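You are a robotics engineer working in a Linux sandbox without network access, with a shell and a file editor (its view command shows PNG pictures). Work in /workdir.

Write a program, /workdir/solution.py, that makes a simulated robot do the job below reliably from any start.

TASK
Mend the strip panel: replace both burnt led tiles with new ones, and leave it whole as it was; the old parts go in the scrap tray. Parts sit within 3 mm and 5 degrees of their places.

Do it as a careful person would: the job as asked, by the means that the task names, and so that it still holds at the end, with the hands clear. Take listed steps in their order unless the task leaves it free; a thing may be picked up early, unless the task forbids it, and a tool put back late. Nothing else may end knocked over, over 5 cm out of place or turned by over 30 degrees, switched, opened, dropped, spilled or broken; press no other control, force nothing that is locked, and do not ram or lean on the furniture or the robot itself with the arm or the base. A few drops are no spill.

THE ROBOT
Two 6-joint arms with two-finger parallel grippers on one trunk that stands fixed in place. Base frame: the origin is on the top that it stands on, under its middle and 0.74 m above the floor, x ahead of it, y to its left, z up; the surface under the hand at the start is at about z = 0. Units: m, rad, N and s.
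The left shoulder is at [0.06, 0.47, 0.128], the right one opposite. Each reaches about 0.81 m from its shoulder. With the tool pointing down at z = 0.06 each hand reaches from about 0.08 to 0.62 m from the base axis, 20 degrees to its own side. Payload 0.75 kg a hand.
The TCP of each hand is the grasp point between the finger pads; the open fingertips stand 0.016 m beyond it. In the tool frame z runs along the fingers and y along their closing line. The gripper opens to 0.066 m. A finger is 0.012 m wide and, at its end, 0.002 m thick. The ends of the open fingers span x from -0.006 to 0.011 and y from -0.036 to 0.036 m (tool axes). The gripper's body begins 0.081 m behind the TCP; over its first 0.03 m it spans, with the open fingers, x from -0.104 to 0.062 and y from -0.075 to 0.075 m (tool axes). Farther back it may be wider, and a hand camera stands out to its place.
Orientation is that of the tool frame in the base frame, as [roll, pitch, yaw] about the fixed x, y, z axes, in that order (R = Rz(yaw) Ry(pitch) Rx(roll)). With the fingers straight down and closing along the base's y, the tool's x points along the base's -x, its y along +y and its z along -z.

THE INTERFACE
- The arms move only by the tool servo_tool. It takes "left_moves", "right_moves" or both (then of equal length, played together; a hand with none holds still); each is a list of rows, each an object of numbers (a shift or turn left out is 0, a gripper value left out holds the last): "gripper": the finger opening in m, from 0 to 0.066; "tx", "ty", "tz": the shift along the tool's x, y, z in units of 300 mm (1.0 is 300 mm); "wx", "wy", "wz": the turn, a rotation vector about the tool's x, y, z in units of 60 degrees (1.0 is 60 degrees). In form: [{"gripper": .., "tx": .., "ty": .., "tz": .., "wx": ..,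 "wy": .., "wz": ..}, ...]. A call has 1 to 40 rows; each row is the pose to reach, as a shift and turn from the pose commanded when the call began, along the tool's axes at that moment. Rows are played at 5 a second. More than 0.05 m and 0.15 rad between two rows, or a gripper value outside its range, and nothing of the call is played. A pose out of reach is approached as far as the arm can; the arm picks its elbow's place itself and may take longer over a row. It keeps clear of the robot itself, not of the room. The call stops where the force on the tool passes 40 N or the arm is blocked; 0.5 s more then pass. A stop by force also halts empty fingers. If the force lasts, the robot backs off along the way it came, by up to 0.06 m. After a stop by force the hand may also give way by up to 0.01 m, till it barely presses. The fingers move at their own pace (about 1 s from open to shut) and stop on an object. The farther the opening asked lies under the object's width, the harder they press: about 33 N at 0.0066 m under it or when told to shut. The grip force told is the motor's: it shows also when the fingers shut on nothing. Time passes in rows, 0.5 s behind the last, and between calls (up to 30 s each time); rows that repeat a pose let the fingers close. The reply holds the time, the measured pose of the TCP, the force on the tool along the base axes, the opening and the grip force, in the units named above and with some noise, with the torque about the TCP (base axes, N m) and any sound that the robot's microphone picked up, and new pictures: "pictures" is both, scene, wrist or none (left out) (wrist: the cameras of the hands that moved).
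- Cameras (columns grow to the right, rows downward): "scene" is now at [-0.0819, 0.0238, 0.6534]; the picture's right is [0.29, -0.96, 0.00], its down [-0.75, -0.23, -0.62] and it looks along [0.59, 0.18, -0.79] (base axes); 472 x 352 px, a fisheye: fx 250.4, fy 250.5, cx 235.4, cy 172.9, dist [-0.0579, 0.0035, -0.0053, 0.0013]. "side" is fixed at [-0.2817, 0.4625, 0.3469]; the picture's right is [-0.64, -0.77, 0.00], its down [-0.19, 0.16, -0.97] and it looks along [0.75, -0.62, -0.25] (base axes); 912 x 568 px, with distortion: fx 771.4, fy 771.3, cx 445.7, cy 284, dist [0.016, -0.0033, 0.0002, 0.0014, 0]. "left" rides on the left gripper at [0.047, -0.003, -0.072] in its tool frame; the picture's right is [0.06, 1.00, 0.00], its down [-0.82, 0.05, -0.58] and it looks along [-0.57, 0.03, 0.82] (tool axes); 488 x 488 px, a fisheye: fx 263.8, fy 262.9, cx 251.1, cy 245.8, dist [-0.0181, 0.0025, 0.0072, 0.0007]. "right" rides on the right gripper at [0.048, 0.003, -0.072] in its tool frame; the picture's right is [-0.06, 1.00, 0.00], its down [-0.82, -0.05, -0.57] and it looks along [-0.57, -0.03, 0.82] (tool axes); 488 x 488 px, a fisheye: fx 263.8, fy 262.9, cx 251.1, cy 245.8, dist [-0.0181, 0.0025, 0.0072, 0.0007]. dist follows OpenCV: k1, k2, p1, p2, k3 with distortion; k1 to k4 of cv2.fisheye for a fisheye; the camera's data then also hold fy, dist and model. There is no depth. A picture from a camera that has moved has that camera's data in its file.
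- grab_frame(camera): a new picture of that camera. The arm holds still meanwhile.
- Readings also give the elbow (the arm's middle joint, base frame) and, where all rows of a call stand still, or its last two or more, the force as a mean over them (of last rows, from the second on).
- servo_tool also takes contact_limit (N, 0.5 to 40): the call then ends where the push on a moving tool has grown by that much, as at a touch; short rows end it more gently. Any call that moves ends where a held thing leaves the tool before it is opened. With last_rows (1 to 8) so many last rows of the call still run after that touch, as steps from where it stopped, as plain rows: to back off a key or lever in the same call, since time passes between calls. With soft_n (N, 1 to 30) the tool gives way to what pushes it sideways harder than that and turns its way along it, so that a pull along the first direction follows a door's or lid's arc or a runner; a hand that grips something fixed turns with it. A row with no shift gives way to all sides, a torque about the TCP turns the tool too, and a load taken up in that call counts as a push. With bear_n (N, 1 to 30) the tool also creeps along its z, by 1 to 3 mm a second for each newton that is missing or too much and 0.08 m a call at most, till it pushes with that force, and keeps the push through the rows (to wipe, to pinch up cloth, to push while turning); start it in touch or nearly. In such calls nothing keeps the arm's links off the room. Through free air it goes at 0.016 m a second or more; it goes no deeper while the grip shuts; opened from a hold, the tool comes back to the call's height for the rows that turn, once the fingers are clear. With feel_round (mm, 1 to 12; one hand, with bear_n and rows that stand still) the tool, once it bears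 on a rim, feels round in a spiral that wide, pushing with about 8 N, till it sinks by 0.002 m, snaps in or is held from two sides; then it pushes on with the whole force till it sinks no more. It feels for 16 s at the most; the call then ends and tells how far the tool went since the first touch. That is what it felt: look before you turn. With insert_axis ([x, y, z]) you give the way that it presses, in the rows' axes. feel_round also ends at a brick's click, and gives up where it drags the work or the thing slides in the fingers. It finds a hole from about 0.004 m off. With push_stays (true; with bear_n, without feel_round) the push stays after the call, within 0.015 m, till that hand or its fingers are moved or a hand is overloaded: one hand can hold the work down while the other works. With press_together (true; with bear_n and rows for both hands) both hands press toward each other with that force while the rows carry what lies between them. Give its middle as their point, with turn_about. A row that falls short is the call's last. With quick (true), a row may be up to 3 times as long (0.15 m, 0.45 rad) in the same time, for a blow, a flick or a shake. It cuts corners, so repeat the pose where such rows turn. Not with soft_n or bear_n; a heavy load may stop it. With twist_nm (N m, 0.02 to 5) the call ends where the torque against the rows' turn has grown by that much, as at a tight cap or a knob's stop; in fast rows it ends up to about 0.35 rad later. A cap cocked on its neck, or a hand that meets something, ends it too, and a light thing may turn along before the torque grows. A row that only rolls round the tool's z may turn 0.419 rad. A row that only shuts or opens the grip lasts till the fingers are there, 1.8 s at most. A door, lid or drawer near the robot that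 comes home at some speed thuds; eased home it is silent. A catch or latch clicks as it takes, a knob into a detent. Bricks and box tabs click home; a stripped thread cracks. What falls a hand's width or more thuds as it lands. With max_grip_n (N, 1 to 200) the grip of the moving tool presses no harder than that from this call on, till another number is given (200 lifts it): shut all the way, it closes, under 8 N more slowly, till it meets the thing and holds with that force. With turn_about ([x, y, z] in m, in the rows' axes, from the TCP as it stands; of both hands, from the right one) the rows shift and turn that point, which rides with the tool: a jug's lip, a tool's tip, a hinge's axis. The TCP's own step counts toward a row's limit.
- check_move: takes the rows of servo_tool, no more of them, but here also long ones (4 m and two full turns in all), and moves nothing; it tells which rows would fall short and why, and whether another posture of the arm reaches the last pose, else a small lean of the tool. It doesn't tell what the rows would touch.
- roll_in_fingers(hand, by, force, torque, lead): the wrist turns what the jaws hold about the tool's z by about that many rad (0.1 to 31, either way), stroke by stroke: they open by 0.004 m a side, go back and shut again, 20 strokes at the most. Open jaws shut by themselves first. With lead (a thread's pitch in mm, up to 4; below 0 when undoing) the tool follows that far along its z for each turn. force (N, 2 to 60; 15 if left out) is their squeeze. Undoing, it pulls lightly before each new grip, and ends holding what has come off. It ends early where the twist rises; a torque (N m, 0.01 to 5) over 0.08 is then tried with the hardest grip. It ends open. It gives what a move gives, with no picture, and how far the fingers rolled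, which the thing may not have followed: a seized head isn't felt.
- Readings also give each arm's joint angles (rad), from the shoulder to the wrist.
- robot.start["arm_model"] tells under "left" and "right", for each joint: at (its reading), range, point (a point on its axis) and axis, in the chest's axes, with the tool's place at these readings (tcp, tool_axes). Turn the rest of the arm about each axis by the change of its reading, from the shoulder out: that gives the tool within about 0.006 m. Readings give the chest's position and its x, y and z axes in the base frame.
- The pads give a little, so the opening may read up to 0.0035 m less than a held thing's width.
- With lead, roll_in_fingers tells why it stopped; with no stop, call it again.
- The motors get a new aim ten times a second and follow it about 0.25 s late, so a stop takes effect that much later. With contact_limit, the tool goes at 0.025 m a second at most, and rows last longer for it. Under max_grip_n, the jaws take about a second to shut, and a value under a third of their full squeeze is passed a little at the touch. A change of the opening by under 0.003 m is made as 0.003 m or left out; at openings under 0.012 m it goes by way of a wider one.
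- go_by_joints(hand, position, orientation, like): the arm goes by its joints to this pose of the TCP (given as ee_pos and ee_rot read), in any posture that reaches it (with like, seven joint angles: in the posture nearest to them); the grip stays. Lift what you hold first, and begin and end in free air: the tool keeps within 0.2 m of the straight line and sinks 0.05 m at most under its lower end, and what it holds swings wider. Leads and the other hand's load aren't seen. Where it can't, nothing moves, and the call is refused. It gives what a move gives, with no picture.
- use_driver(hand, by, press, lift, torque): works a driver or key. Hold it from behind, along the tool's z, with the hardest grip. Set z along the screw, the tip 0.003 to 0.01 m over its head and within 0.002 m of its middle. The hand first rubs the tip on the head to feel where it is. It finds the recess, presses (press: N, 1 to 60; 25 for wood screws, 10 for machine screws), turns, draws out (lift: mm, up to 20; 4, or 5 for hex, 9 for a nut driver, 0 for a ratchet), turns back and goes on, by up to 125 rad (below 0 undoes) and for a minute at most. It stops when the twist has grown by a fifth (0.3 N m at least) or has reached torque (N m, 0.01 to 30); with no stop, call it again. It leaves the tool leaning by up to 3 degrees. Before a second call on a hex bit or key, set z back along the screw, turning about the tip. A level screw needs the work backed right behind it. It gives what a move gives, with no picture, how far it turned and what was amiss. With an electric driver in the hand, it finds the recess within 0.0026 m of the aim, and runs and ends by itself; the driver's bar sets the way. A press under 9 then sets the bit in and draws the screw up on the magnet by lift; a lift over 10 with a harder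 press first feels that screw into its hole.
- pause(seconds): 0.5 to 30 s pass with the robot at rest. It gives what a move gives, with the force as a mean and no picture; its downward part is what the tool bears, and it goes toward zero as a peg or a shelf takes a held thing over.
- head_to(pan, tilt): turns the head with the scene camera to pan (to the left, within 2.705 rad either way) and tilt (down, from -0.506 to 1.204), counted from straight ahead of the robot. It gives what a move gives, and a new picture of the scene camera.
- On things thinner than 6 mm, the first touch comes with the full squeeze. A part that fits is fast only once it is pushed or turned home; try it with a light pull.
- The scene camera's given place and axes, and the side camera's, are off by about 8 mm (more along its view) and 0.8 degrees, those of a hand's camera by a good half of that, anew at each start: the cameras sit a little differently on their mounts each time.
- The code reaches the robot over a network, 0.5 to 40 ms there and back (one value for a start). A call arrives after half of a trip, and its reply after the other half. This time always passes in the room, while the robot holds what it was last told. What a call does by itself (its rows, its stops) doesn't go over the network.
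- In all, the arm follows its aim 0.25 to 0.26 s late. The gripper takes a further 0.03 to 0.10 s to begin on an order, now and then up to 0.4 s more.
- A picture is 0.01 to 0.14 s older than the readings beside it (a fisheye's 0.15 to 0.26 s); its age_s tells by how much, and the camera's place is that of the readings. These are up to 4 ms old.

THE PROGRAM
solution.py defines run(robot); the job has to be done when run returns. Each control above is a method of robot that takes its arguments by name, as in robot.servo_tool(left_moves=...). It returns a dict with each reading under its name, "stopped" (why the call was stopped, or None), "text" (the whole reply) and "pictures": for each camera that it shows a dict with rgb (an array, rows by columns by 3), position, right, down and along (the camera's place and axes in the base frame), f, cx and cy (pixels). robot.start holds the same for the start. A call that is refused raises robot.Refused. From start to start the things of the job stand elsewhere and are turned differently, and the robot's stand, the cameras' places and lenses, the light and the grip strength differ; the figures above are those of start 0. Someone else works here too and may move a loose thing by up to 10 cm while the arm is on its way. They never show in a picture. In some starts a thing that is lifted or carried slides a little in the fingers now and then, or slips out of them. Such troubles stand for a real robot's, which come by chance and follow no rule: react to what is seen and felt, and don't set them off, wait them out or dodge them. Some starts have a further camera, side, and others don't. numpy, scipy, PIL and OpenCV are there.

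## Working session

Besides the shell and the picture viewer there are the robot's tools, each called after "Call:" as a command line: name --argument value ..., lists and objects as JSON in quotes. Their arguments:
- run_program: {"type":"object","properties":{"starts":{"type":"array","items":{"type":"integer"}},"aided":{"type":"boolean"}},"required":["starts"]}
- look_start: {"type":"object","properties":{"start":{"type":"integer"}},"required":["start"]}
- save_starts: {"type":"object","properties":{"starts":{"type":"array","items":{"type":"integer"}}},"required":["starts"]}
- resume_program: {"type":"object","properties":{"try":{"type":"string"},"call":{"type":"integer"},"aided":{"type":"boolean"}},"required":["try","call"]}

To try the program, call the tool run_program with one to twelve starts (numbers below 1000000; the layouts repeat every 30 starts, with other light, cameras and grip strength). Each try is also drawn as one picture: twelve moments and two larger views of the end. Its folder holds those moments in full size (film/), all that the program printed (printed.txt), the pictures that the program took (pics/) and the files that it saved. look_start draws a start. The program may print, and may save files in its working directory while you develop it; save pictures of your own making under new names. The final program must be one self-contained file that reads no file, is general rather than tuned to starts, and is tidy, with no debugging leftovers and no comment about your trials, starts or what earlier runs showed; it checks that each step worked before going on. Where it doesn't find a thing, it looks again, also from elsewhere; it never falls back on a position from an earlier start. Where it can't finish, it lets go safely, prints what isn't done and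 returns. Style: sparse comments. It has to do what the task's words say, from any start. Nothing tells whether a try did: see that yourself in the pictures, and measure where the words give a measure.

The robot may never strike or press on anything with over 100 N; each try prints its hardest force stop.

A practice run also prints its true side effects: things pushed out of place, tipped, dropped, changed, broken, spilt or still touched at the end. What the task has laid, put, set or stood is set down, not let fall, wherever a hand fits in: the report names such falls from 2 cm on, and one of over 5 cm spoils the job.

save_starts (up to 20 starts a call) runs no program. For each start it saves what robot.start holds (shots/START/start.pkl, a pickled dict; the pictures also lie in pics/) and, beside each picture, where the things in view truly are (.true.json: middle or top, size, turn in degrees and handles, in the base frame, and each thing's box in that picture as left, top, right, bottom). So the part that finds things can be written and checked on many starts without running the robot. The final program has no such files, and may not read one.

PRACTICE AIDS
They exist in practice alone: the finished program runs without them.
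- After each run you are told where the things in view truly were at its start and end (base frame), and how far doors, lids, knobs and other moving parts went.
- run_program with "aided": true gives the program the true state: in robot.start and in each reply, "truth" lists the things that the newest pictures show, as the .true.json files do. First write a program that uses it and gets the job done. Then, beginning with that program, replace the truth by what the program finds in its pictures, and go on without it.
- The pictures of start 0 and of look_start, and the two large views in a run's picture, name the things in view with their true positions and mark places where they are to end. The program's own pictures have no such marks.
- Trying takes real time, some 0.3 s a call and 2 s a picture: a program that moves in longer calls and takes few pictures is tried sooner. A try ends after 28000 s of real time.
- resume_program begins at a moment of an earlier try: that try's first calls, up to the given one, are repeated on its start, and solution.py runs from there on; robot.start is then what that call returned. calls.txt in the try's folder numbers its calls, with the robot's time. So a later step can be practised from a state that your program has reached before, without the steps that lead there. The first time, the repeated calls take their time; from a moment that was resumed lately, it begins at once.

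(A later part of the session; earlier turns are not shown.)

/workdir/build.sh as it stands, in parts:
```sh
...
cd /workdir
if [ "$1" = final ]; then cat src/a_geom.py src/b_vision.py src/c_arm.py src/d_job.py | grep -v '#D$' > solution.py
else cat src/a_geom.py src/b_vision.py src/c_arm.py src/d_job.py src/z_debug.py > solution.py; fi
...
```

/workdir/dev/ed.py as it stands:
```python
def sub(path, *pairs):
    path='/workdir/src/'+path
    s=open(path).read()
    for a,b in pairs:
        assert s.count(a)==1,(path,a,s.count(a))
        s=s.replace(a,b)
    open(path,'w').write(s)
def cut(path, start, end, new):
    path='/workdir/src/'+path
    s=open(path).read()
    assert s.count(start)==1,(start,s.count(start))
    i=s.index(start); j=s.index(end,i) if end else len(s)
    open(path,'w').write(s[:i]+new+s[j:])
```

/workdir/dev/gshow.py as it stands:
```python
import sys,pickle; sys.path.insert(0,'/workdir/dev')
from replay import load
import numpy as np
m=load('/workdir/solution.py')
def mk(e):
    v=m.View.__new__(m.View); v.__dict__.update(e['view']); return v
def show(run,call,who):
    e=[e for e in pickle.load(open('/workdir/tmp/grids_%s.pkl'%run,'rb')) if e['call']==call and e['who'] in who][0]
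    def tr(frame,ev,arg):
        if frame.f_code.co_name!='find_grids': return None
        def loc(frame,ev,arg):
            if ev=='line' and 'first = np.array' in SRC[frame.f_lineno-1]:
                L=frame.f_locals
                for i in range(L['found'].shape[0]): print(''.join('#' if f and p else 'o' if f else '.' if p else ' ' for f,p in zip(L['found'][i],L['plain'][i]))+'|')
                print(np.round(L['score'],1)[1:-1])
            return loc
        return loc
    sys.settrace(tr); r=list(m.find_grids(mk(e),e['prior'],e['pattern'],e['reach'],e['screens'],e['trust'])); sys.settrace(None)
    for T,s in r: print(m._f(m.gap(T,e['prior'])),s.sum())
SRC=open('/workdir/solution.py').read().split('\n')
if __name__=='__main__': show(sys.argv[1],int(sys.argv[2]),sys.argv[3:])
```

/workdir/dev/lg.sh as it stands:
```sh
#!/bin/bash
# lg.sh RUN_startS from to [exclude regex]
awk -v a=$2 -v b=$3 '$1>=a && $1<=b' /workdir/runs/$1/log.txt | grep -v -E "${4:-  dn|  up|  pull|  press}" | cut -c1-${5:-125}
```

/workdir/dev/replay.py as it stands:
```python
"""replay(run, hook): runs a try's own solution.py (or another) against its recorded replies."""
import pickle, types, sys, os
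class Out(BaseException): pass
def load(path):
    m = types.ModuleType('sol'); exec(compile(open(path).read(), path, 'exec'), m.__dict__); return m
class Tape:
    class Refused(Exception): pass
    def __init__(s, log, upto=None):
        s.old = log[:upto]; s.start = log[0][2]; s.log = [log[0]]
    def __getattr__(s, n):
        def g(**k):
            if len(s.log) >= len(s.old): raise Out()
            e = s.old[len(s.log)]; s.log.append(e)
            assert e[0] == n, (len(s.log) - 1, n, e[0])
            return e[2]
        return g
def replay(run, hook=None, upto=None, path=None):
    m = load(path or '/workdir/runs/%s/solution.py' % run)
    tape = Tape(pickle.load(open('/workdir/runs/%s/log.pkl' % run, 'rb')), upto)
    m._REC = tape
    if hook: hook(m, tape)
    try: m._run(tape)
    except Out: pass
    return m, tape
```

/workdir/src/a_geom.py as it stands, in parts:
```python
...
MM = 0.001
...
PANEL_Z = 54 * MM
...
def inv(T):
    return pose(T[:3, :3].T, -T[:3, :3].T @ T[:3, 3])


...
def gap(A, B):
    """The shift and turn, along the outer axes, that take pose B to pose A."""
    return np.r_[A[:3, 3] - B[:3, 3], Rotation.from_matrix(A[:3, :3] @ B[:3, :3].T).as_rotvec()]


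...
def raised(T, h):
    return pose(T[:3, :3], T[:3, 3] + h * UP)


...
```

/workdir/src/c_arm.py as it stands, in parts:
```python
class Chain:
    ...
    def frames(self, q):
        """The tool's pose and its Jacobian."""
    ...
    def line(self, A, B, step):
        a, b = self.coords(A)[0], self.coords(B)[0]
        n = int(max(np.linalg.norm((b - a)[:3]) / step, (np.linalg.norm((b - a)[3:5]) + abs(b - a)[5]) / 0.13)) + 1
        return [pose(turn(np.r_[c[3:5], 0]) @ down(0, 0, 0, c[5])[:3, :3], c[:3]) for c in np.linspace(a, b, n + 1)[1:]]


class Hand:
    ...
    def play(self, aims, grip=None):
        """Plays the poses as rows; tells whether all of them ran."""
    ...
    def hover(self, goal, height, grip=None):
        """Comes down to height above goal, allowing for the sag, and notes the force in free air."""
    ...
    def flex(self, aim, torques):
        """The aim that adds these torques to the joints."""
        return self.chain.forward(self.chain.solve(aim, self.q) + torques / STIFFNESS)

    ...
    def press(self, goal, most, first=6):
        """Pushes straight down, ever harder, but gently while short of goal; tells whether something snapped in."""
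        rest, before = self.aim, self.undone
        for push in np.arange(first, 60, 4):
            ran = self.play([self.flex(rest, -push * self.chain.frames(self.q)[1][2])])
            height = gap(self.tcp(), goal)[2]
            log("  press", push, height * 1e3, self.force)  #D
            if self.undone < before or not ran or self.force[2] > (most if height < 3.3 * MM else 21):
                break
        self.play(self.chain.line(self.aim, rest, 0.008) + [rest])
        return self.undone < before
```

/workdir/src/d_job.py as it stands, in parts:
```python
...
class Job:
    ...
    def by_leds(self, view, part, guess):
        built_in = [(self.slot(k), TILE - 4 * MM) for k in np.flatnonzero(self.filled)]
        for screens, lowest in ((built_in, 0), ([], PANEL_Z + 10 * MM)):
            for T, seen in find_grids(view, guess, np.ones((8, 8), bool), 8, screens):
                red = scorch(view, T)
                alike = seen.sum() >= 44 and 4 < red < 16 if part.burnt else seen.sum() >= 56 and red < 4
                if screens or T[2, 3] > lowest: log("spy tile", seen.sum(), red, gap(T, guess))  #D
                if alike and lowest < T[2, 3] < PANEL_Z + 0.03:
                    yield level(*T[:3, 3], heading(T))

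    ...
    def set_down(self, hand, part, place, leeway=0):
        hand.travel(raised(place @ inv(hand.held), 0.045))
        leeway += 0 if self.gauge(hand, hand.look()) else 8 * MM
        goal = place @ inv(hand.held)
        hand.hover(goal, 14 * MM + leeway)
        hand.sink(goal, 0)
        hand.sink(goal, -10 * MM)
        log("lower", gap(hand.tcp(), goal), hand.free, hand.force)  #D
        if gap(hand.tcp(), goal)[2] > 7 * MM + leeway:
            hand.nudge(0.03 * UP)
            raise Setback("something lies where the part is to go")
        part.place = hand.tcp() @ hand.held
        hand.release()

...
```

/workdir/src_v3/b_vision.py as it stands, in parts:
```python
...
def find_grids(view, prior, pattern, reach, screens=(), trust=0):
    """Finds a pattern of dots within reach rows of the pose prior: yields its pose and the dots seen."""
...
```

View /workdir/tmp/a.png

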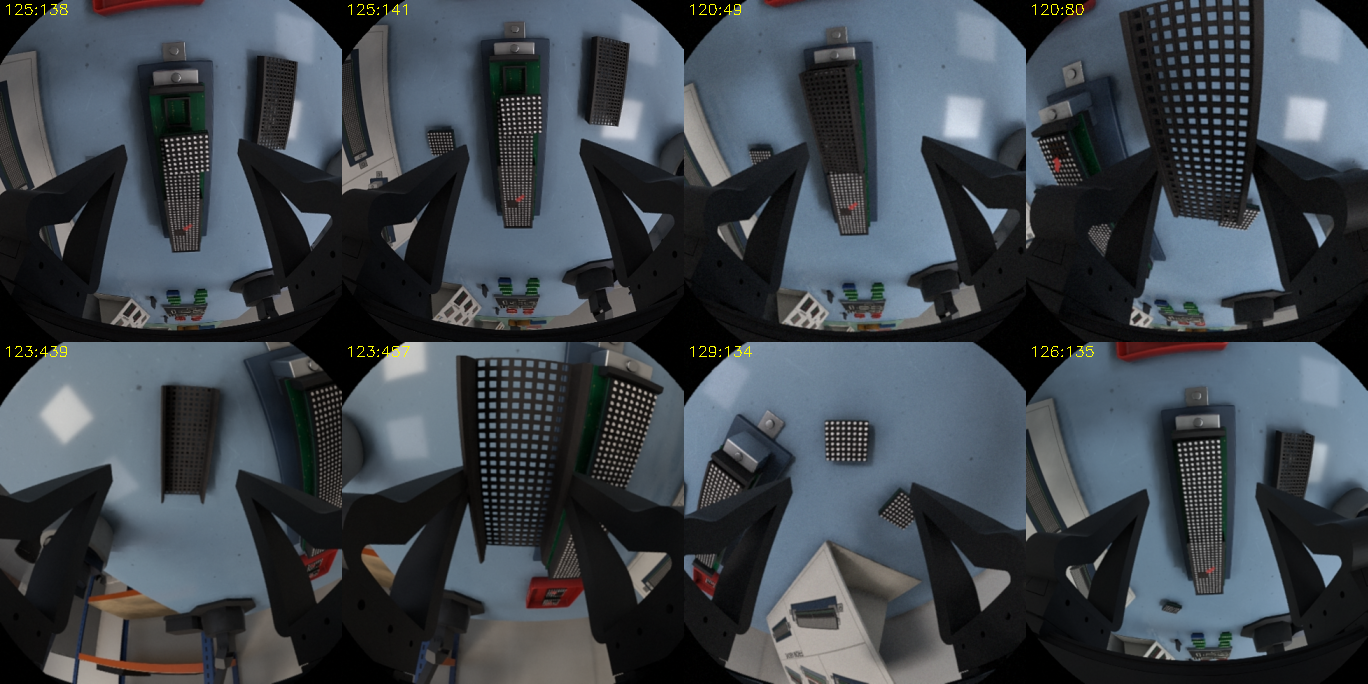

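```bash
cd /workdir; cat dev/views.py dev/seval.py | head -80; ls dev tmp | head -100; dev/lg.sh 022_start123 80 130 "  up|  pull|  press|  dn" | head -30
```

```text
import sys,pickle,glob,os; sys.path.insert(0,'/workdir/dev')
from replay import *
import numpy as np
def grab(run):
    out=[]
    def hook(m,tape):
        f=m.Job.spy
        def g(self,hand,part,guess):
            lk=hand.look; box={}
            def look():
                box['v']=lk(); return box['v']
            hand.look=look
            r=f(self,hand,part,guess); del hand.look
            out.append(dict(run=run,call=len(tape.log)-1,view=dict(box['v'].__dict__),guess=guess.copy(),mask=part.size is m.MASK,burnt=part.burnt,panel=self.panel,filled=self.filled.copy(),screens=hand.screens(),res=r))
            return r
        m.Job.spy=g
    try: replay(run,hook)
    except AssertionError as e: print(run,'diverged',e)
    return out
if __name__=='__main__':
    for d in sorted(glob.glob('/workdir/runs/%s'%sys.argv[1])):
        r=os.path.basename(d); o=grab(r); pickle.dump(o,open('/workdir/tmp/spy_%s.pkl'%r,'wb')); print(r,len(o),end='; ',flush=True)
import sys,pickle,glob,cv2; sys.path.insert(0,'/workdir/dev')
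from gshow import *
MM=.001; PLUG=np.array([18,25])*MM; res=[]
for f in sorted(glob.glob('/workdir/tmp/spy_0*.pkl')):
    for e in pickle.load(open(f,'rb')):
        if e['mask']: continue
        v=mk(e); g=e['guess']
        top=m.TopView(v,m.level(*g[:2,3],max(g[2,3],0.018),m.heading(g)),(0.09,0.09),MM)
        s1,T1=top.boxes(~top.dark,np.zeros_like(top.dark),PLUG,np.pi/2)[0]
        built=[(e['panel']@m.level(0,(k-2.5)*8*m.PITCH,0),m.TILE-4*MM) for k in np.flatnonzero(e['filled'])]
        G=[(int(s.sum()),round(m.scorch(v,T),1),np.round(T[:3,3]*1e3).astype(int).tolist(),p) for p,sc in enumerate((built,[])) for T,s in m.find_grids(v,g,np.ones((8,8),bool),8,sc) if p==0 or T[2,3]>0.062]
        res.append(dict(run=e['run'],call=e['call'],s1=s1,T1=T1,hid=v.behind(np.eye(4),T1[None,:3,3],e['screens'],0)[0],G=G,burnt=e['burnt'],old=e['res']))
pickle.dump(res,open('/workdir/tmp/seval.pkl','wb'))
dev:
base0.py
base1.py
e1.py
e2.py
e3.py
e4.py
e5.py
e6.py
ed.py
geval.py
gflat.py
grab.py
gshow.py
kin0.py
lg.sh
lib1.py
mont.py
mp.py
pics.py
rec.py
replay.py
seval.py
seval2.py
sflat.py
sflat2.py
sum.sh
views.py
vis0.py

tmp:
a.png
b.png
c.png
cal.pkl
exp1.py
exp2.py
exp3.py
exp4.py
fr.py
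g1.py
grids_019_start100.pkl
grids_019_start103.pkl
grids_019_start107.pkl
grids_019_start109.pkl
grids_019_start111.pkl
grids_019_start115.pkl
grids_019_start116.pkl
grids_019_start119.pkl
grids_019_start90.pkl
grids_019_start91.pkl
grids_019_start98.pkl
grids_019_start99.pkl
inject.json
k.py
k2.py
l0.txt
l1.txt
l2.txt
l3.txt
m.png
m_left.png
m_scene.png
mg3.pkl
ml_016_start3.pkl
o1.txt
o2.txt
r1.py
r2.py
r3.py
r4.py
r5.py
r6.py
r7.py
r8.py
r9.py
resume.txt
s1.py
s2.py
seval.pkl
sights_016_start0.pkl
sights_016_start1.pkl
sights_016_start2.pkl
sights_016_start3.pkl
sp.png
spy_019_start100.pkl
spy_019_start103.pkl
spy_019_start107.pkl
spy_019_start109.pkl
spy_019_start111.pkl
spy_019_start115.pkl
spy_019_start116.pkl
spy_019_start119.pkl
spy_019_start90.pkl
spy_019_start91.pkl
spy_019_start98.pkl
spy_019_start99.pkl
spy_021_start120.pkl
spy_021_start121.pkl
spy_021_start122.pkl
 81 INJECT scrap tile 1 scrap travel 0.500 [0.3 -0.259 0.106]
 82 SETBACK scrap the part slipped out of the fingers
 82 plan 5.012 5.012 right right
 85 spy tile 53 9.600 [16.0 27.0 1.1|16.6 7.3 -22.4]
 85 plan 0.000 0.000 right right
 88 spy tile 58 9.200 [0.4 0.8 -0.1|16.8 2.4 -0.1]
 88 plan 0.000 0.000 right right
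 91 spy tile 53 9.000 [0.3 0.1 0.2|17.8 2.9 -0.0]
101 seize 0.037
105 tray 0.332 [0.347 -0.339 0.026] 0.257
108 tray 0.466 [0.351 -0.339 0.026] 0.257
111 gauge 55 [1.0 -0.4 0.1|-17.3 0.2 -0.1] 86557888
118 lower [0.6 0.8 -1.2|0.2 -0.2 -0.2] 2 [-1.6 -2.3 9.8]
128 tray 0.745 [0.351 -0.339 0.026] 0.257
130 spy tile 55 8.900 [-2.0 -2.0 -0.1|0.5 1.2 0.0]
130 STEP fit a new tile 1
```

```bash
cd /workdir; cat dev/replay.py dev/gshow.py; python3 dev/views.py '022_start12[0569]'; cat > tmp/t1.py <<'E'
import sys,pickle,glob; sys.path.insert(0,'/workdir/dev')
from gshow import *
for e in pickle.load(open('/workdir/tmp/spy_022_start125.pkl','rb')):
    if e['call'] in (138,141):
        v=mk(e)
        for reach in (0,1,2,8):
            print(e['call'],reach,[(int(s.sum()),np.round(m.gap(T,e['guess'])*[1e3,1e3,1e3,57,57,57],1).tolist()) for T,s in m.find_grids(v,e['guess'],np.ones((8,8),bool),reach,[])])
E
python3 tmp/t1.py
```

```text
"""replay(run, hook): runs a try's own solution.py (or another) against its recorded replies."""
import pickle, types, sys, os
class Out(BaseException): pass
def load(path):
    m = types.ModuleType('sol'); exec(compile(open(path).read(), path, 'exec'), m.__dict__); return m
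class Tape:
    class Refused(Exception): pass
    def __init__(s, log, upto=None):
        s.old = log[:upto]; s.start = log[0][2]; s.log = [log[0]]
    def __getattr__(s, n):
        def g(**k):
            if len(s.log) >= len(s.old): raise Out()
            e = s.old[len(s.log)]; s.log.append(e)
            assert e[0] == n, (len(s.log) - 1, n, e[0])
            return e[2]
        return g
def replay(run, hook=None, upto=None, path=None):
    m = load(path or '/workdir/runs/%s/solution.py' % run)
    tape = Tape(pickle.load(open('/workdir/runs/%s/log.pkl' % run, 'rb')), upto)
    m._REC = tape
    if hook: hook(m, tape)
    try: m._run(tape)
    except Out: pass
    return m, tape
import sys,pickle; sys.path.insert(0,'/workdir/dev')
from replay import load
import numpy as np
m=load('/workdir/solution.py')
def mk(e):
    v=m.View.__new__(m.View); v.__dict__.update(e['view']); return v
def show(run,call,who):
    e=[e for e in pickle.load(open('/workdir/tmp/grids_%s.pkl'%run,'rb')) if e['call']==call and e['who'] in who][0]
    def tr(frame,ev,arg):
        if frame.f_code.co_name!='find_grids': return None
        def loc(frame,ev,arg):
            if ev=='line' and 'first = np.array' in SRC[frame.f_lineno-1]:
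                L=frame.f_locals
                for i in range(L['found'].shape[0]): print(''.join('#' if f and p else 'o' if f else '.' if p else ' ' for f,p in zip(L['found'][i],L['plain'][i]))+'|')
                print(np.round(L['score'],1)[1:-1])
            return loc
        return loc
    sys.settrace(tr); r=list(m.find_grids(mk(e),e['prior'],e['pattern'],e['reach'],e['screens'],e['trust'])); sys.settrace(None)
    for T,s in r: print(m._f(m.gap(T,e['prior'])),s.sum())
SRC=open('/workdir/solution.py').read().split('\n')
if __name__=='__main__': show(sys.argv[1],int(sys.argv[2]),sys.argv[3:])
Stopped: there is no clear place on the table. Not done: take off mask 1, scrap tile 1, fit a new tile 1, put back mask 1, take off mask 2, scrap tile 5, fit a new tile 5, put back mask 2
022_start120 1; Stopped: there is no clear place on the table. Not done: put back mask 1, take off mask 2, scrap tile 5, fit a new tile 5, put back mask 2
022_start125 26; 022_start126 15; 022_start129 22; 138 0 []
138 1 []
138 2 [(32, [-5.4, 9.3, 15.8, 0.6, -0.2, 3.0])]
138 8 [(64, [-6.5, 28.4, 16.0, 0.1, -0.2, 3.1])]
141 0 [(64, [0.1, -0.3, 0.1, -0.4, -0.1, 0.0])]
141 1 [(64, [0.1, -0.3, 0.1, -0.4, -0.1, 0.0])]
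141 2 [(64, [0.1, -0.3, 0.1, -0.4, -0.1, 0.0])]
141 8 [(33, [6.0, 45.4, -16.0, -0.0, -0.6, -2.8])]
```

```bash
cd /workdir; cat > tmp/e.py <<'E'
import sys; sys.path.insert(0,'/workdir/dev')
from ed import *
sub('c_arm.py',("""            ran = self.play([self.flex(rest, -push * self.chain.frames(self.q)[1][2])])
""","""            aim = self.flex(rest, -push * self.chain.frames(self.q)[1][2])
            ran = self.play(self.chain.line(self.aim, aim, 0.04))
"""))
sub('d_job.py',("""        for screens, lowest in ((built_in, 0), ([], PANEL_Z + 10 * MM)):
            for T, seen in find_grids(view, guess, np.ones((8, 8), bool), 8, screens):
""","""        for screens, lowest, reach in ((built_in, 0, 8), ([], PANEL_Z + 10 * MM, 1), ([], PANEL_Z + 10 * MM, 8)):
            for T, seen in find_grids(view, guess, np.ones((8, 8), bool), reach, screens):
"""),
("""        goal = place @ inv(hand.held)
        hand.hover(goal, 14 * MM + leeway)
""","""        goal = place @ inv(hand.held)
        goal = raised(goal, max(0, 16 * MM - goal[2, 3]))  # The fingertips come down on the table first.
        hand.hover(goal, 14 * MM + leeway)
"""))
E
python3 tmp/e.py; ./build.sh; grep -h -B8 -A8 "stopped in row" runs/021_start*/log.txt | cut -c1-150 | head -60; dev/lg.sh 022_start123 477 490 XXX
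```

```text
1311 solution.py
538 plan 9.494 5.006 right right
541 spy tile 51 22.600 [-33.2 -17.6 4.0|-0.1 -0.1 0.2]
541 plan 0.187 0.000 left left
541 plan 0.187 0.000 left left
545 plan 0.187 0.000 left left
545 plan 0.187 0.000 left left
548 plan 4.533 0.000 right right
548 plan 4.533 0.000 right right
550    >> the right upper arm leant on something, up to 21 N / stopped in row 8 (right hand): the arm was blocked; the commanded pose is now the measu
550 SETBACK fit the arm was stopped on its way
552 loose [0.665 0.258 -0.088] [0.568 0.208 0.005] [0.549 0.365 0.525] [0.524 0.208 0.078] [0.496 0.27 0.528]
552 plan 9.021 4.129 right right
552 plan 0.245 0.058 left left
552 plan 0.187 0.000 left left
552 plan 0.187 0.000 left left
552 plan 2.813 2.015 left left
552 plan 0.245 0.058 left left
--
258   press 6 0.853 [0.3 1.8 5.9]
259   press 10 0.778 [2.2 3.9 10.8]
260   press 14 0.693 [2.3 4.6 15.5]
261   press 18 0.687 [3.2 5.8 18.3]
262   press 22 0.687 [2.9 4.8 22.9]
263   press 26 0.687 [0.9 3.7 25.3]
264   press 30 0.687 [3.6 4.6 29.2]
265   press 34 0.587 [3.2 5.2 30.7]
266    >> heard: snap / stopped in row 1 (right hand): the force on the tool passed its limit at 40 N (the readings are from after the stop); the comm
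266   press 38 -0.330 [-0.6 -0.1 -1.2]
271 STEP put back mask 1
271 plan 0.016 0.000 right right
274 spy mask 0.760 [-0.0 -1.0 0.4|0.0 0.1 0.0]
274 plan 0.016 0.000 right right
277 spy mask 0.788 [-1.0 0.0 0.0|0.0 0.0 0.0]
278   dn [-0.4 -1.2 23.2|0.3 -0.4 0.1] [-0.9 0.1 1.8]
279   dn [0.6 -0.9 17.9|0.2 -0.3 -0.0] [0.0 1.0 1.5]
477   dn [0.6 -0.7 2.7|0.2 0.1 0.3] [0.5 -0.9 7.3]
477   touch [0.6 -0.7 2.7|0.2 0.1 0.3] [0.5 -0.9 7.3]
477 ENTRY False [0.6 -0.7 2.7|0.2 0.1 0.3] [0.5 -0.9 7.3]
478   press 6 2.582 [1.0 -4.5 14.4]
479   press 10 2.581 [3.0 -5.4 18.7]
480   press 14 2.591 [3.8 -6.3 22.5]
481   press 18 2.599 [1.1 -2.0 23.8]
482   press 22 2.591 [3.8 -6.1 28.7]
483   press 26 2.488 [4.7 -9.9 35.5]
484    >> stopped in row 1 (left hand): the force on the tool passed its limit at 40 N (the readings are from after the stop)
484   press 30 2.392 [0.4 -1.1 0.1]
485   up [0.5 -1.1 2.4|-0.2 0.4 0.4] [2.5 -4.8 6.2]
486   up [0.5 -1.0 2.4|-0.1 0.4 0.4] [1.3 -3.4 5.0]
487   up [0.3 -0.2 2.4|0.1 0.5 0.3] [1.5 -4.0 3.9]
488   up [0.3 0.2 2.4|0.2 0.5 0.2] [3.1 -5.7 2.5]
489   up [-0.9 1.6 2.9|0.6 0.8 0.1] [2.0 -2.8 1.5]
490   up [-0.4 1.2 2.8|0.5 0.6 -0.1] [3.4 -5.5 -0.5]
```

Call:
run_program --starts '[134,135,136,138,140,142,3143,41244,501147,900148,771232,65537]'

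```text
start 134: the program ran to its end; ended at 439 s after 413 calls; force stops 0; side effects: none; picture: runs/023_start134/film.png
truly, at the start (base frame, m): led tile middle [0.31, 0.086, 0.044], turned -90.0 degrees; led tile middle [0.3, 0.287, 0.008], turned 125.0 degrees; led tile middle [0.31, 0.009, 0.044], turned -90.0 degrees; led tile middle [0.31, -0.029, 0.044], turned -90.0 degrees; led tile middle [0.31, -0.068, 0.044], turned -90.0 degrees; led tile middle [0.388, -0.044, 0.008], turned -25.0 degrees; louvred mask middle [0.31, 0.048, 0.046], turned -90.0 degrees; louvred mask middle [0.31, -0.068, 0.046], turned -90.0 degrees; burnt led tile middle [0.31, 0.048, 0.044], turned -90.0 degrees; burnt led tile middle [0.31, -0.106, 0.044], turned -90.0 degrees; scrap tray inside top [0.33, -0.285, 0.004], turned -90.0 degrees; scrap tray middle [0.33, -0.285, 0.013], turned -90.0 degrees; leaflet middle [0.59, 0.108, 0.133], turned -96.0 degrees; blue driver middle [0.36, 0.475, 0.01], turned -89.0 degrees
truly, at the end (base frame, m): led tile middle [0.31, 0.086, 0.044], turned -90.0 degrees; led tile middle [0.31, 0.048, 0.044], turned 90.0 degrees; led tile middle [0.31, 0.009, 0.044], turned -90.0 degrees; led tile middle [0.31, -0.029, 0.044], turned -90.0 degrees; led tile middle [0.31, -0.068, 0.044], turned -90.0 degrees; led tile middle [0.31, -0.106, 0.044], turned -90.0 degrees; louvred mask middle [0.31, 0.048, 0.046], turned -90.0 degrees; louvred mask middle [0.31, -0.068, 0.046], turned -90.0 degrees; burnt led tile middle [0.329, -0.318, 0.012], turned -88.0 degrees; burnt led tile middle [0.33, -0.258, 0.012], turned -90.0 degrees; scrap tray inside top [0.33, -0.285, 0.004], turned -90.0 degrees; blue driver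 middle [0.36, 0.475, 0.01], turned -89.0 degrees; long green bar middle [0.362, 0.525, 0.009], turned -88.0 degrees; short green bar middle [0.265, 0.475, 0.009], turned -2.0 degrees; long green bar middle [0.265, 0.525, 0.009], turned -94.0 degrees; long green bar middle [0.362, 0.575, 0.009], turned -91.0 degrees
 []
DONE ['365 fit the part is gone'] real 1138 s

start 135: the program ran to its end; ended at 491 s after 452 calls; force stops 0; side effects: none; picture: runs/023_start135/film.png
truly, at the start (base frame, m): led tile middle [0.31, 0.086, 0.044], turned -90.0 degrees; led tile middle [0.38, 0.238, 0.008], turned -96.0 degrees; led tile middle [0.31, 0.009, 0.044], turned -90.0 degrees; led tile middle [0.31, -0.029, 0.044], turned -90.0 degrees; led tile middle [0.31, -0.068, 0.044], turned -90.0 degrees; led tile middle [0.386, 0.138, 0.008], turned 53.0 degrees; louvred mask middle [0.31, 0.048, 0.046], turned -90.0 degrees; louvred mask middle [0.31, -0.068, 0.046], turned -90.0 degrees; burnt led tile middle [0.31, 0.048, 0.044], turned -90.0 degrees; burnt led tile middle [0.31, -0.106, 0.044], turned -90.0 degrees; scrap tray inside top [0.33, -0.285, 0.004], turned -90.0 degrees; scrap tray middle [0.33, -0.285, 0.013], turned -90.0 degrees; leaflet middle [0.564, 0.081, 0.133], turned -98.0 degrees
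truly, at the end (base frame, m): led tile middle [0.31, 0.086, 0.044], turned -90.0 degrees; led tile middle [0.31, -0.106, 0.044], turned 90.0 degrees; led tile middle [0.31, 0.009, 0.044], turned -90.0 degrees; led tile middle [0.31, -0.029, 0.044], turned -90.0 degrees; led tile middle [0.31, -0.068, 0.044], turned -90.0 degrees; led tile middle [0.31, 0.048, 0.044], turned -90.0 degrees; louvred mask middle [0.31, 0.048, 0.046], turned -90.0 degrees; louvred mask middle [0.31, -0.068, 0.046], turned -90.0 degrees; burnt led tile middle [0.328, -0.318, 0.012], turned -90.0 degrees; burnt led tile middle [0.33, -0.259, 0.012], turned -90.0 degrees; scrap tray inside top [0.33, -0.285, 0.004], turned -90.0 degrees; blue driver middle [0.36, 0.475, 0.01], turned -89.0 degrees; long green bar middle [0.362, 0.525, 0.009], turned -88.0 degrees; short green bar middle [0.265, 0.475, 0.009], turned -2.0 degrees; long green bar middle [0.265, 0.525, 0.009], turned -94.0 degrees; long green bar middle [0.362, 0.575, 0.009], turned -91.0 degrees
 []
DONE [] real 1251 s

start 136: the program ran to its end; ended at 535 s after 485 calls; force stops 0; side effects: none; picture: runs/023_start136/film.png
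truly, at the start (base frame, m): led tile middle [0.26, 0.036, 0.044], turned -90.0 degrees; led tile middle [0.11, 0.055, 0.008], turned 163.0 degrees; led tile middle [0.26, -0.041, 0.044], turned -90.0 degrees; led tile middle [0.26, -0.079, 0.044], turned -90.0 degrees; led tile middle [0.26, -0.118, 0.044], turned -90.0 degrees; led tile middle [0.16, -0.021, 0.008], turned -155.0 degrees; louvred mask middle [0.26, -0.002, 0.046], turned -90.0 degrees; louvred mask middle [0.26, -0.118, 0.046], turned -90.0 degrees; burnt led tile middle [0.26, -0.002, 0.044], turned -90.0 degrees; burnt led tile middle [0.26, -0.156, 0.044], turned -90.0 degrees; scrap tray inside top [0.28, -0.335, 0.004], turned -90.0 degrees; leaflet middle [0.499, 0.072, 0.133], turned -101.0 degrees; scrap tray middle [0.28, -0.335, 0.013], turned -90.0 degrees; blue driver middle [0.31, 0.425, 0.01], turned -89.0 degrees
truly, at the end (base frame, m): led tile middle [0.26, 0.036, 0.044], turned -90.0 degrees; led tile middle [0.26, -0.002, 0.044], turned -90.0 degrees; led tile middle [0.26, -0.041, 0.044], turned -90.0 degrees; led tile middle [0.26, -0.079, 0.044], turned -90.0 degrees; led tile middle [0.26, -0.118, 0.044], turned -90.0 degrees; led tile middle [0.26, -0.156, 0.044], turned 90.0 degrees; louvred mask middle [0.26, -0.002, 0.046], turned -90.0 degrees; louvred mask middle [0.26, -0.118, 0.046], turned -90.0 degrees; burnt led tile middle [0.281, -0.367, 0.012], turned -90.0 degrees; burnt led tile middle [0.28, -0.308, 0.012], turned -90.0 degrees; scrap tray inside top [0.281, -0.335, 0.004], turned -90.0 degrees; long green bar middle [0.312, 0.475, 0.009], turned -88.0 degrees; long green bar middle [0.312, 0.525, 0.009], turned -91.0 degrees; blue driver middle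 [0.31, 0.425, 0.01], turned -89.0 degrees; black visor middle [0.395, 0.535, 0.021], turned -88.0 degrees; short green bar middle [0.312, 0.575, 0.009], turned 2.0 degrees
 []
DONE ['151 fit the plug is crosswise to its socket', '373 fit the part is gone'] real 1347 s

start 138: the program ran to its end; ended at 507 s after 489 calls; force stops 0; side effects: none; picture: runs/023_start138/film.png
truly, at the start (base frame, m): led tile middle [0.31, 0.086, 0.044], turned -90.0 degrees; led tile middle [0.163, -0.084, 0.008], turned -100.0 degrees; led tile middle [0.31, 0.009, 0.044], turned -90.0 degrees; led tile middle [0.31, -0.029, 0.044], turned -90.0 degrees; led tile middle [0.31, -0.068, 0.044], turned -90.0 degrees; led tile middle [0.285, 0.226, 0.008], turned 54.0 degrees; louvred mask middle [0.31, 0.048, 0.046], turned -90.0 degrees; louvred mask middle [0.31, -0.068, 0.046], turned -90.0 degrees; burnt led tile middle [0.31, 0.048, 0.044], turned -90.0 degrees; burnt led tile middle [0.31, -0.106, 0.044], turned -90.0 degrees; scrap tray inside top [0.33, -0.285, 0.004], turned -90.0 degrees; scrap tray middle [0.33, -0.285, 0.013], turned -90.0 degrees; leaflet middle [0.534, -0.083, 0.133], turned -94.0 degrees
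truly, at the end (base frame, m): led tile middle [0.31, 0.086, 0.044], turned -90.0 degrees; led tile middle [0.31, -0.106, 0.044], turned -90.0 degrees; led tile middle [0.31, 0.009, 0.044], turned -90.0 degrees; led tile middle [0.31, -0.029, 0.044], turned -90.0 degrees; led tile middle [0.31, -0.068, 0.044], turned -90.0 degrees; led tile middle [0.31, 0.048, 0.044], turned 90.0 degrees; louvred mask middle [0.31, 0.048, 0.046], turned -90.0 degrees; louvred mask middle [0.31, -0.068, 0.046], turned -90.0 degrees; burnt led tile middle [0.332, -0.314, 0.012], turned -90.0 degrees; burnt led tile middle [0.329, -0.255, 0.012], turned 90.0 degrees; scrap tray inside top [0.33, -0.285, 0.004], turned -90.0 degrees; blue driver middle [0.36, 0.475, 0.01], turned -89.0 degrees; long green bar middle [0.362, 0.525, 0.009], turned -88.0 degrees; long green bar middle [0.362, 0.575, 0.009], turned -91.0 degrees; short green bar middle [0.265, 0.475, 0.009], turned -2.0 degrees; long green bar middle [0.265, 0.525, 0.009], turned -94.0 degrees
 []
DONE ['376 fit the plug is crosswise to its socket'] real 1309 s

start 140: the program ran to its end; ended at 563 s after 550 calls; force stops 0; side effects: none; picture: runs/023_start140/film.png
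truly, at the start (base frame, m): led tile middle [0.26, 0.086, 0.044], turned -90.0 degrees; led tile middle [0.161, 0.063, 0.008], turned 176.0 degrees; led tile middle [0.26, 0.009, 0.044], turned -90.0 degrees; led tile middle [0.26, -0.029, 0.044], turned -90.0 degrees; led tile middle [0.26, -0.068, 0.044], turned -90.0 degrees; led tile middle [0.341, 0.148, 0.008], turned 96.0 degrees; louvred mask middle [0.26, 0.048, 0.046], turned -90.0 degrees; louvred mask middle [0.26, -0.068, 0.046], turned -90.0 degrees; burnt led tile middle [0.26, 0.048, 0.044], turned -90.0 degrees; burnt led tile middle [0.26, -0.106, 0.044], turned -90.0 degrees; scrap tray inside top [0.28, -0.285, 0.004], turned -90.0 degrees; leaflet middle [0.527, 0.033, 0.133], turned -89.0 degrees; scrap tray middle [0.28, -0.285, 0.013], turned -90.0 degrees; blue driver middle [0.31, 0.475, 0.01], turned -89.0 degrees
truly, at the end (base frame, m): led tile middle [0.26, 0.086, 0.044], turned -90.0 degrees; led tile middle [0.26, -0.106, 0.044], turned 90.0 degrees; led tile middle [0.26, 0.009, 0.044], turned -90.0 degrees; led tile middle [0.26, -0.029, 0.044], turned -90.0 degrees; led tile middle [0.26, -0.068, 0.044], turned -90.0 degrees; led tile middle [0.26, 0.048, 0.044], turned 90.0 degrees; louvred mask middle [0.26, 0.048, 0.046], turned -90.0 degrees; louvred mask middle [0.26, -0.068, 0.046], turned -90.0 degrees; burnt led tile middle [0.279, -0.318, 0.012], turned 90.0 degrees; burnt led tile middle [0.278, -0.258, 0.012], turned -90.0 degrees; scrap tray inside top [0.281, -0.284, 0.004], turned -90.0 degrees; blue driver middle [0.31, 0.475, 0.01], turned -89.0 degrees; long green bar middle [0.312, 0.525, 0.009], turned -88.0 degrees; long green bar middle [0.312, 0.575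, 0.009], turned -91.0 degrees; black visor middle [0.395, 0.585, 0.021], turned -88.0 degrees; short green bar middle [0.215, 0.475, 0.009], turned -2.0 degrees
 []
DONE ['161 fit the plug is crosswise to its socket', '432 fit the plug is crosswise to its socket'] real 1478 s

start 142: the program ran to its end; ended at 578 s after 558 calls; force stops 0; side effects: none; picture: runs/023_start142/film.png
truly, at the start (base frame, m): led tile middle [0.31, 0.086, 0.044], turned -90.0 degrees; led tile middle [0.217, 0.142, 0.008], turned 143.0 degrees; led tile middle [0.31, 0.009, 0.044], turned -90.0 degrees; led tile middle [0.31, -0.029, 0.044], turned -90.0 degrees; led tile middle [0.31, -0.068, 0.044], turned -90.0 degrees; led tile middle [0.41, 0.118, 0.008], turned -91.0 degrees; louvred mask middle [0.31, 0.048, 0.046], turned -90.0 degrees; louvred mask middle [0.31, -0.068, 0.046], turned -90.0 degrees; burnt led tile middle [0.31, 0.048, 0.044], turned -90.0 degrees; burnt led tile middle [0.31, -0.106, 0.044], turned -90.0 degrees; scrap tray inside top [0.33, -0.285, 0.004], turned -90.0 degrees; scrap tray middle [0.33, -0.285, 0.013], turned -90.0 degrees; leaflet middle [0.628, -0.085, 0.133], turned -86.0 degrees; blue driver middle [0.36, 0.475, 0.01], turned -89.0 degrees; short green bar middle [0.265, 0.475, 0.009], turned -2.0 degrees
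truly, at the end (base frame, m): led tile middle [0.31, 0.086, 0.044], turned -90.0 degrees; led tile middle [0.31, -0.106, 0.044], turned -90.0 degrees; led tile middle [0.31, 0.009, 0.044], turned -90.0 degrees; led tile middle [0.31, -0.029, 0.044], turned -90.0 degrees; led tile middle [0.31, -0.068, 0.044], turned -90.0 degrees; led tile middle [0.31, 0.048, 0.044], turned -90.0 degrees; louvred mask middle [0.31, 0.048, 0.046], turned -90.0 degrees; louvred mask middle [0.31, -0.068, 0.046], turned -90.0 degrees; burnt led tile middle [0.331, -0.317, 0.012], turned -90.0 degrees; burnt led tile middle [0.33, -0.258, 0.012], turned -90.0 degrees; scrap tray inside top [0.332, -0.284, 0.004], turned -90.0 degrees; blue driver middle [0.36, 0.475, 0.01], turned -89.0 degrees; long green bar middle [0.362, 0.525, 0.009], turned -88.0 degrees; short green bar middle [0.265, 0.475, 0.009], turned -2.0 degrees; long green bar middle [0.362, 0.575, 0.009], turned -91.0 degrees; long green bar middle [0.265, 0.525, 0.009], turned -93.0 degrees
 []
DONE ['201 fit the plug is crosswise to its socket'] real 1469 s

start 3143: the program ran to its end; ended at 417 s after 399 calls; force stops 0; side effects: none; picture: runs/023_start3143/film.png
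truly, at the start (base frame, m): led tile middle [0.31, -0.014, 0.044], turned -90.0 degrees; led tile middle [0.19, -0.028, 0.008], turned -90.0 degrees; led tile middle [0.31, -0.091, 0.044], turned -90.0 degrees; led tile middle [0.31, -0.129, 0.044], turned -90.0 degrees; led tile middle [0.31, -0.168, 0.044], turned -90.0 degrees; led tile middle [0.469, 0.134, 0.008], turned 159.0 degrees; louvred mask middle [0.31, -0.052, 0.046], turned -90.0 degrees; louvred mask middle [0.31, -0.168, 0.046], turned -90.0 degrees; burnt led tile middle [0.31, -0.052, 0.044], turned -90.0 degrees; burnt led tile middle [0.31, -0.206, 0.044], turned -90.0 degrees; scrap tray inside top [0.33, -0.385, 0.004], turned -90.0 degrees; scrap tray middle [0.33, -0.385, 0.013], turned -90.0 degrees; leaflet middle [0.616, -0.236, 0.133], turned -97.0 degrees; short green bar middle [0.265, 0.375, 0.009], turned -2.0 degrees; blue driver middle [0.36, 0.375, 0.01], turned -89.0 degrees
truly, at the end (base frame, m): led tile middle [0.31, -0.014, 0.044], turned -90.0 degrees; led tile middle [0.31, -0.206, 0.044], turned -90.0 degrees; led tile middle [0.31, -0.091, 0.044], turned -90.0 degrees; led tile middle [0.31, -0.129, 0.044], turned -90.0 degrees; led tile middle [0.31, -0.168, 0.044], turned -90.0 degrees; led tile middle [0.31, -0.052, 0.044], turned 90.0 degrees; louvred mask middle [0.31, -0.052, 0.046], turned -90.0 degrees; louvred mask middle [0.31, -0.168, 0.046], turned -90.0 degrees; burnt led tile middle [0.33, -0.415, 0.012], turned -90.0 degrees; burnt led tile middle [0.329, -0.356, 0.012], turned -90.0 degrees; scrap tray inside top [0.33, -0.385, 0.004], turned -90.0 degrees; long green bar middle [0.362, 0.475, 0.009], turned -91.0 degrees; long green bar middle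 [0.362, 0.425, 0.009], turned -88.0 degrees; short green bar middle [0.265, 0.475, 0.009], turned -4.0 degrees; short green bar middle [0.362, 0.525, 0.009], turned 2.0 degrees; long green bar middle [0.265, 0.425, 0.009], turned -94.0 degrees
 []
DONE [] real 1056 s

start 41244: the program ran to its end; ended at 424 s after 415 calls; force stops 0; side effects: none; picture: runs/023_start41244/film.png
truly, at the start (base frame, m): led tile middle [0.31, 0.086, 0.044], turned -90.0 degrees; led tile middle [0.42, -0.059, 0.008], turned 22.0 degrees; led tile middle [0.31, 0.009, 0.044], turned -90.0 degrees; led tile middle [0.31, -0.029, 0.044], turned -90.0 degrees; led tile middle [0.31, -0.068, 0.044], turned -90.0 degrees; led tile middle [0.306, 0.273, 0.008], turned 141.0 degrees; louvred mask middle [0.31, 0.048, 0.046], turned -90.0 degrees; louvred mask middle [0.31, -0.068, 0.046], turned -90.0 degrees; burnt led tile middle [0.31, 0.048, 0.044], turned -90.0 degrees; burnt led tile middle [0.31, -0.106, 0.044], turned -90.0 degrees; scrap tray inside top [0.33, -0.285, 0.004], turned -90.0 degrees; scrap tray middle [0.33, -0.285, 0.013], turned -90.0 degrees; leaflet middle [0.612, -0.104, 0.133], turned -85.0 degrees; blue driver middle [0.36, 0.475, 0.01], turned -89.0 degrees; short green bar middle [0.265, 0.475, 0.009], turned -2.0 degrees
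truly, at the end (base frame, m): led tile middle [0.31, 0.086, 0.044], turned -90.0 degrees; led tile middle [0.31, -0.106, 0.044], turned -90.0 degrees; led tile middle [0.31, 0.009, 0.044], turned -90.0 degrees; led tile middle [0.31, -0.029, 0.044], turned -90.0 degrees; led tile middle [0.31, -0.068, 0.044], turned -90.0 degrees; led tile middle [0.31, 0.048, 0.044], turned 90.0 degrees; louvred mask middle [0.31, 0.048, 0.046], turned -90.0 degrees; louvred mask middle [0.31, -0.068, 0.046], turned -90.0 degrees; burnt led tile middle [0.329, -0.315, 0.012], turned -90.0 degrees; burnt led tile middle [0.329, -0.257, 0.012], turned -90.0 degrees; scrap tray inside top [0.33, -0.285, 0.004], turned -90.0 degrees; blue driver middle [0.36, 0.475, 0.01], turned -89.0 degrees; long green bar middle [0.362, 0.525, 0.009], turned -88.0 degrees; short green bar middle [0.265, 0.475, 0.009], turned -2.0 degrees; long green bar middle [0.265, 0.525, 0.009], turned -94.0 degrees; long green bar middle [0.362, 0.575, 0.009], turned -91.0 degrees
 []
DONE [] real 1116 s

start 501147: the program ran to its end; ended at 509 s after 491 calls; force stops 0; side effects: none; picture: runs/023_start501147/film.png
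truly, at the start (base frame, m): led tile middle [0.31, 0.086, 0.044], turned -90.0 degrees; led tile middle [0.18, 0.073, 0.008], turned -164.0 degrees; led tile middle [0.31, 0.009, 0.044], turned -90.0 degrees; led tile middle [0.31, -0.029, 0.044], turned -90.0 degrees; led tile middle [0.31, -0.068, 0.044], turned -90.0 degrees; led tile middle [0.405, -0.135, 0.008], turned 1.0 degrees; louvred mask middle [0.31, 0.048, 0.046], turned -90.0 degrees; louvred mask middle [0.31, -0.068, 0.046], turned -90.0 degrees; burnt led tile middle [0.31, 0.048, 0.044], turned -90.0 degrees; burnt led tile middle [0.31, -0.106, 0.044], turned -90.0 degrees; scrap tray inside top [0.33, -0.285, 0.004], turned -90.0 degrees; scrap tray middle [0.33, -0.285, 0.013], turned -90.0 degrees; leaflet middle [0.588, -0.041, 0.133], turned -87.0 degrees; blue driver middle [0.36, 0.475, 0.01], turned -89.0 degrees; short green bar middle [0.265, 0.475, 0.009], turned -2.0 degrees
truly, at the end (base frame, m): led tile middle [0.31, 0.086, 0.044], turned -90.0 degrees; led tile middle [0.31, 0.048, 0.044], turned -90.0 degrees; led tile middle [0.31, 0.009, 0.044], turned -90.0 degrees; led tile middle [0.31, -0.029, 0.044], turned -90.0 degrees; led tile middle [0.31, -0.068, 0.044], turned -90.0 degrees; led tile middle [0.31, -0.106, 0.044], turned -90.0 degrees; louvred mask middle [0.31, 0.048, 0.046], turned -90.0 degrees; louvred mask middle [0.31, -0.068, 0.046], turned -90.0 degrees; burnt led tile middle [0.33, -0.318, 0.012], turned -90.0 degrees; burnt led tile middle [0.328, -0.257, 0.012], turned -90.0 degrees; scrap tray inside top [0.331, -0.284, 0.004], turned -90.0 degrees; blue driver middle [0.36, 0.475, 0.01], turned -89.0 degrees; long green bar middle [0.362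, 0.525, 0.009], turned -88.0 degrees; short green bar middle [0.265, 0.475, 0.009], turned -2.0 degrees; long green bar middle [0.265, 0.525, 0.009], turned -94.0 degrees; long green bar middle [0.362, 0.575, 0.009], turned -91.0 degrees
 []
DONE ['372 fit the plug is crosswise to its socket'] real 1309 s

start 900148: the program ran to its end; ended at 593 s after 585 calls; force stops 0; side effects: none; picture: runs/023_start900148/film.png
truly, at the start (base frame, m): led tile middle [0.31, 0.086, 0.044], turned -90.0 degrees; led tile middle [0.191, 0.245, 0.008], turned 38.0 degrees; led tile middle [0.31, 0.009, 0.044], turned -90.0 degrees; led tile middle [0.31, -0.029, 0.044], turned -90.0 degrees; led tile middle [0.31, -0.068, 0.044], turned -90.0 degrees; led tile middle [0.338, 0.324, 0.008], turned -8.0 degrees; louvred mask middle [0.31, 0.048, 0.046], turned -90.0 degrees; louvred mask middle [0.31, -0.068, 0.046], turned -90.0 degrees; burnt led tile middle [0.31, 0.048, 0.044], turned -90.0 degrees; burnt led tile middle [0.31, -0.106, 0.044], turned -90.0 degrees; scrap tray inside top [0.33, -0.285, 0.004], turned -90.0 degrees; scrap tray middle [0.33, -0.285, 0.013], turned -90.0 degrees; leaflet middle [0.63, -0.047, 0.133], turned -91.0 degrees; blue driver middle [0.36, 0.475, 0.01], turned -89.0 degrees; short green bar middle [0.265, 0.475, 0.009], turned -2.0 degrees
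truly, at the end (base frame, m): led tile middle [0.31, 0.086, 0.044], turned -90.0 degrees; led tile middle [0.31, -0.106, 0.044], turned 90.0 degrees; led tile middle [0.31, 0.009, 0.044], turned -90.0 degrees; led tile middle [0.31, -0.029, 0.044], turned -90.0 degrees; led tile middle [0.31, -0.068, 0.044], turned -90.0 degrees; led tile middle [0.31, 0.048, 0.044], turned 90.0 degrees; louvred mask middle [0.31, 0.048, 0.046], turned -90.0 degrees; louvred mask middle [0.31, -0.068, 0.046], turned -90.0 degrees; burnt led tile middle [0.327, -0.319, 0.012], turned -89.0 degrees; burnt led tile middle [0.328, -0.26, 0.012], turned -90.0 degrees; scrap tray inside top [0.33, -0.285, 0.004], turned -90.0 degrees; blue driver middle [0.36, 0.475, 0.01], turned -89.0 degrees; long green bar middle [0.362, 0.525, 0.009], turned -88.0 degrees; short green bar middle [0.265, 0.475, 0.009], turned -2.0 degrees; long green bar middle [0.265, 0.525, 0.009], turned -94.0 degrees; long green bar middle [0.362, 0.575, 0.009], turned -91.0 degrees
 []
DONE ['196 fit the plug is crosswise to its socket', '464 fit the plug is crosswise to its socket'] real 1543 s

start 771232: the program ran to its end; ended at 624 s after 587 calls; force stops 0; side effects: none; picture: runs/023_start771232/film.png
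truly, at the start (base frame, m): led tile middle [0.31, 0.086, 0.044], turned -90.0 degrees; led tile middle [0.217, 0.142, 0.008], turned 143.0 degrees; led tile middle [0.31, 0.009, 0.044], turned -90.0 degrees; led tile middle [0.31, -0.029, 0.044], turned -90.0 degrees; led tile middle [0.31, -0.068, 0.044], turned -90.0 degrees; led tile middle [0.41, 0.118, 0.008], turned -91.0 degrees; louvred mask middle [0.31, 0.048, 0.046], turned -90.0 degrees; louvred mask middle [0.31, -0.068, 0.046], turned -90.0 degrees; burnt led tile middle [0.31, 0.048, 0.044], turned -90.0 degrees; burnt led tile middle [0.31, -0.106, 0.044], turned -90.0 degrees; scrap tray inside top [0.33, -0.285, 0.004], turned -90.0 degrees; scrap tray middle [0.33, -0.285, 0.013], turned -90.0 degrees; leaflet middle [0.628, -0.085, 0.133], turned -86.0 degrees; blue driver middle [0.36, 0.475, 0.01], turned -89.0 degrees; short green bar middle [0.265, 0.475, 0.009], turned -2.0 degrees
truly, at the end (base frame, m): led tile middle [0.31, 0.086, 0.044], turned -90.0 degrees; led tile middle [0.31, -0.106, 0.044], turned -90.0 degrees; led tile middle [0.31, 0.009, 0.044], turned -90.0 degrees; led tile middle [0.31, -0.029, 0.044], turned -90.0 degrees; led tile middle [0.31, -0.068, 0.044], turned -90.0 degrees; led tile middle [0.31, 0.048, 0.044], turned -90.0 degrees; louvred mask middle [0.31, 0.048, 0.046], turned -90.0 degrees; louvred mask middle [0.31, -0.068, 0.046], turned -90.0 degrees; burnt led tile middle [0.329, -0.318, 0.012], turned -90.0 degrees; burnt led tile middle [0.327, -0.259, 0.012], turned -90.0 degrees; scrap tray inside top [0.33, -0.285, 0.004], turned -90.0 degrees; blue driver middle [0.36, 0.475, 0.01], turned -89.0 degrees; long green bar middle [0.362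, 0.525, 0.009], turned -88.0 degrees; short green bar middle [0.265, 0.475, 0.009], turned -2.0 degrees; long green bar middle [0.265, 0.525, 0.009], turned -94.0 degrees; long green bar middle [0.362, 0.575, 0.009], turned -91.0 degrees
 []
DONE ['200 fit the plug is crosswise to its socket', '467 fit the plug is crosswise to its socket'] real 1624 s

start 65537: the program ran to its end; ended at 525 s after 510 calls; force stops 0; side effects: none; picture: runs/023_start65537/film.png
truly, at the start (base frame, m): led tile middle [0.26, 0.036, 0.044], turned -90.0 degrees; led tile middle [0.261, 0.271, 0.008], turned 0.0 degrees; led tile middle [0.26, -0.041, 0.044], turned -90.0 degrees; led tile middle [0.26, -0.079, 0.044], turned -90.0 degrees; led tile middle [0.26, -0.118, 0.044], turned -90.0 degrees; led tile middle [0.322, 0.118, 0.008], turned 74.0 degrees; louvred mask middle [0.26, -0.002, 0.046], turned -90.0 degrees; louvred mask middle [0.26, -0.118, 0.046], turned -90.0 degrees; burnt led tile middle [0.26, -0.002, 0.044], turned -90.0 degrees; burnt led tile middle [0.26, -0.156, 0.044], turned -90.0 degrees; scrap tray inside top [0.28, -0.335, 0.004], turned -90.0 degrees; scrap tray middle [0.28, -0.335, 0.013], turned -90.0 degrees; leaflet middle [0.507, -0.153, 0.133], turned -89.0 degrees; blue driver middle [0.31, 0.425, 0.01], turned -89.0 degrees
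truly, at the end (base frame, m): led tile middle [0.26, 0.036, 0.044], turned -90.0 degrees; led tile middle [0.26, -0.002, 0.044], turned 90.0 degrees; led tile middle [0.26, -0.041, 0.044], turned -90.0 degrees; led tile middle [0.26, -0.079, 0.044], turned -90.0 degrees; led tile middle [0.26, -0.118, 0.044], turned -90.0 degrees; led tile middle [0.26, -0.156, 0.044], turned -90.0 degrees; louvred mask middle [0.26, -0.002, 0.046], turned -90.0 degrees; louvred mask middle [0.26, -0.118, 0.046], turned -90.0 degrees; burnt led tile middle [0.278, -0.363, 0.012], turned -89.0 degrees; burnt led tile middle [0.279, -0.306, 0.012], turned -90.0 degrees; scrap tray inside top [0.28, -0.335, 0.004], turned -90.0 degrees; long green bar middle [0.312, 0.475, 0.009], turned -88.0 degrees; black visor middle [0.395, 0.535, 0.021], turned -88.0 degrees; blue driver middle [0.31, 0.425, 0.01], turned -89.0 degrees; long green bar middle [0.312, 0.525, 0.009], turned -91.0 degrees; short green bar middle [0.312, 0.575, 0.009], turned 2.0 degrees
 []
DONE ['391 fit the plug is crosswise to its socket'] real 1326 s
```

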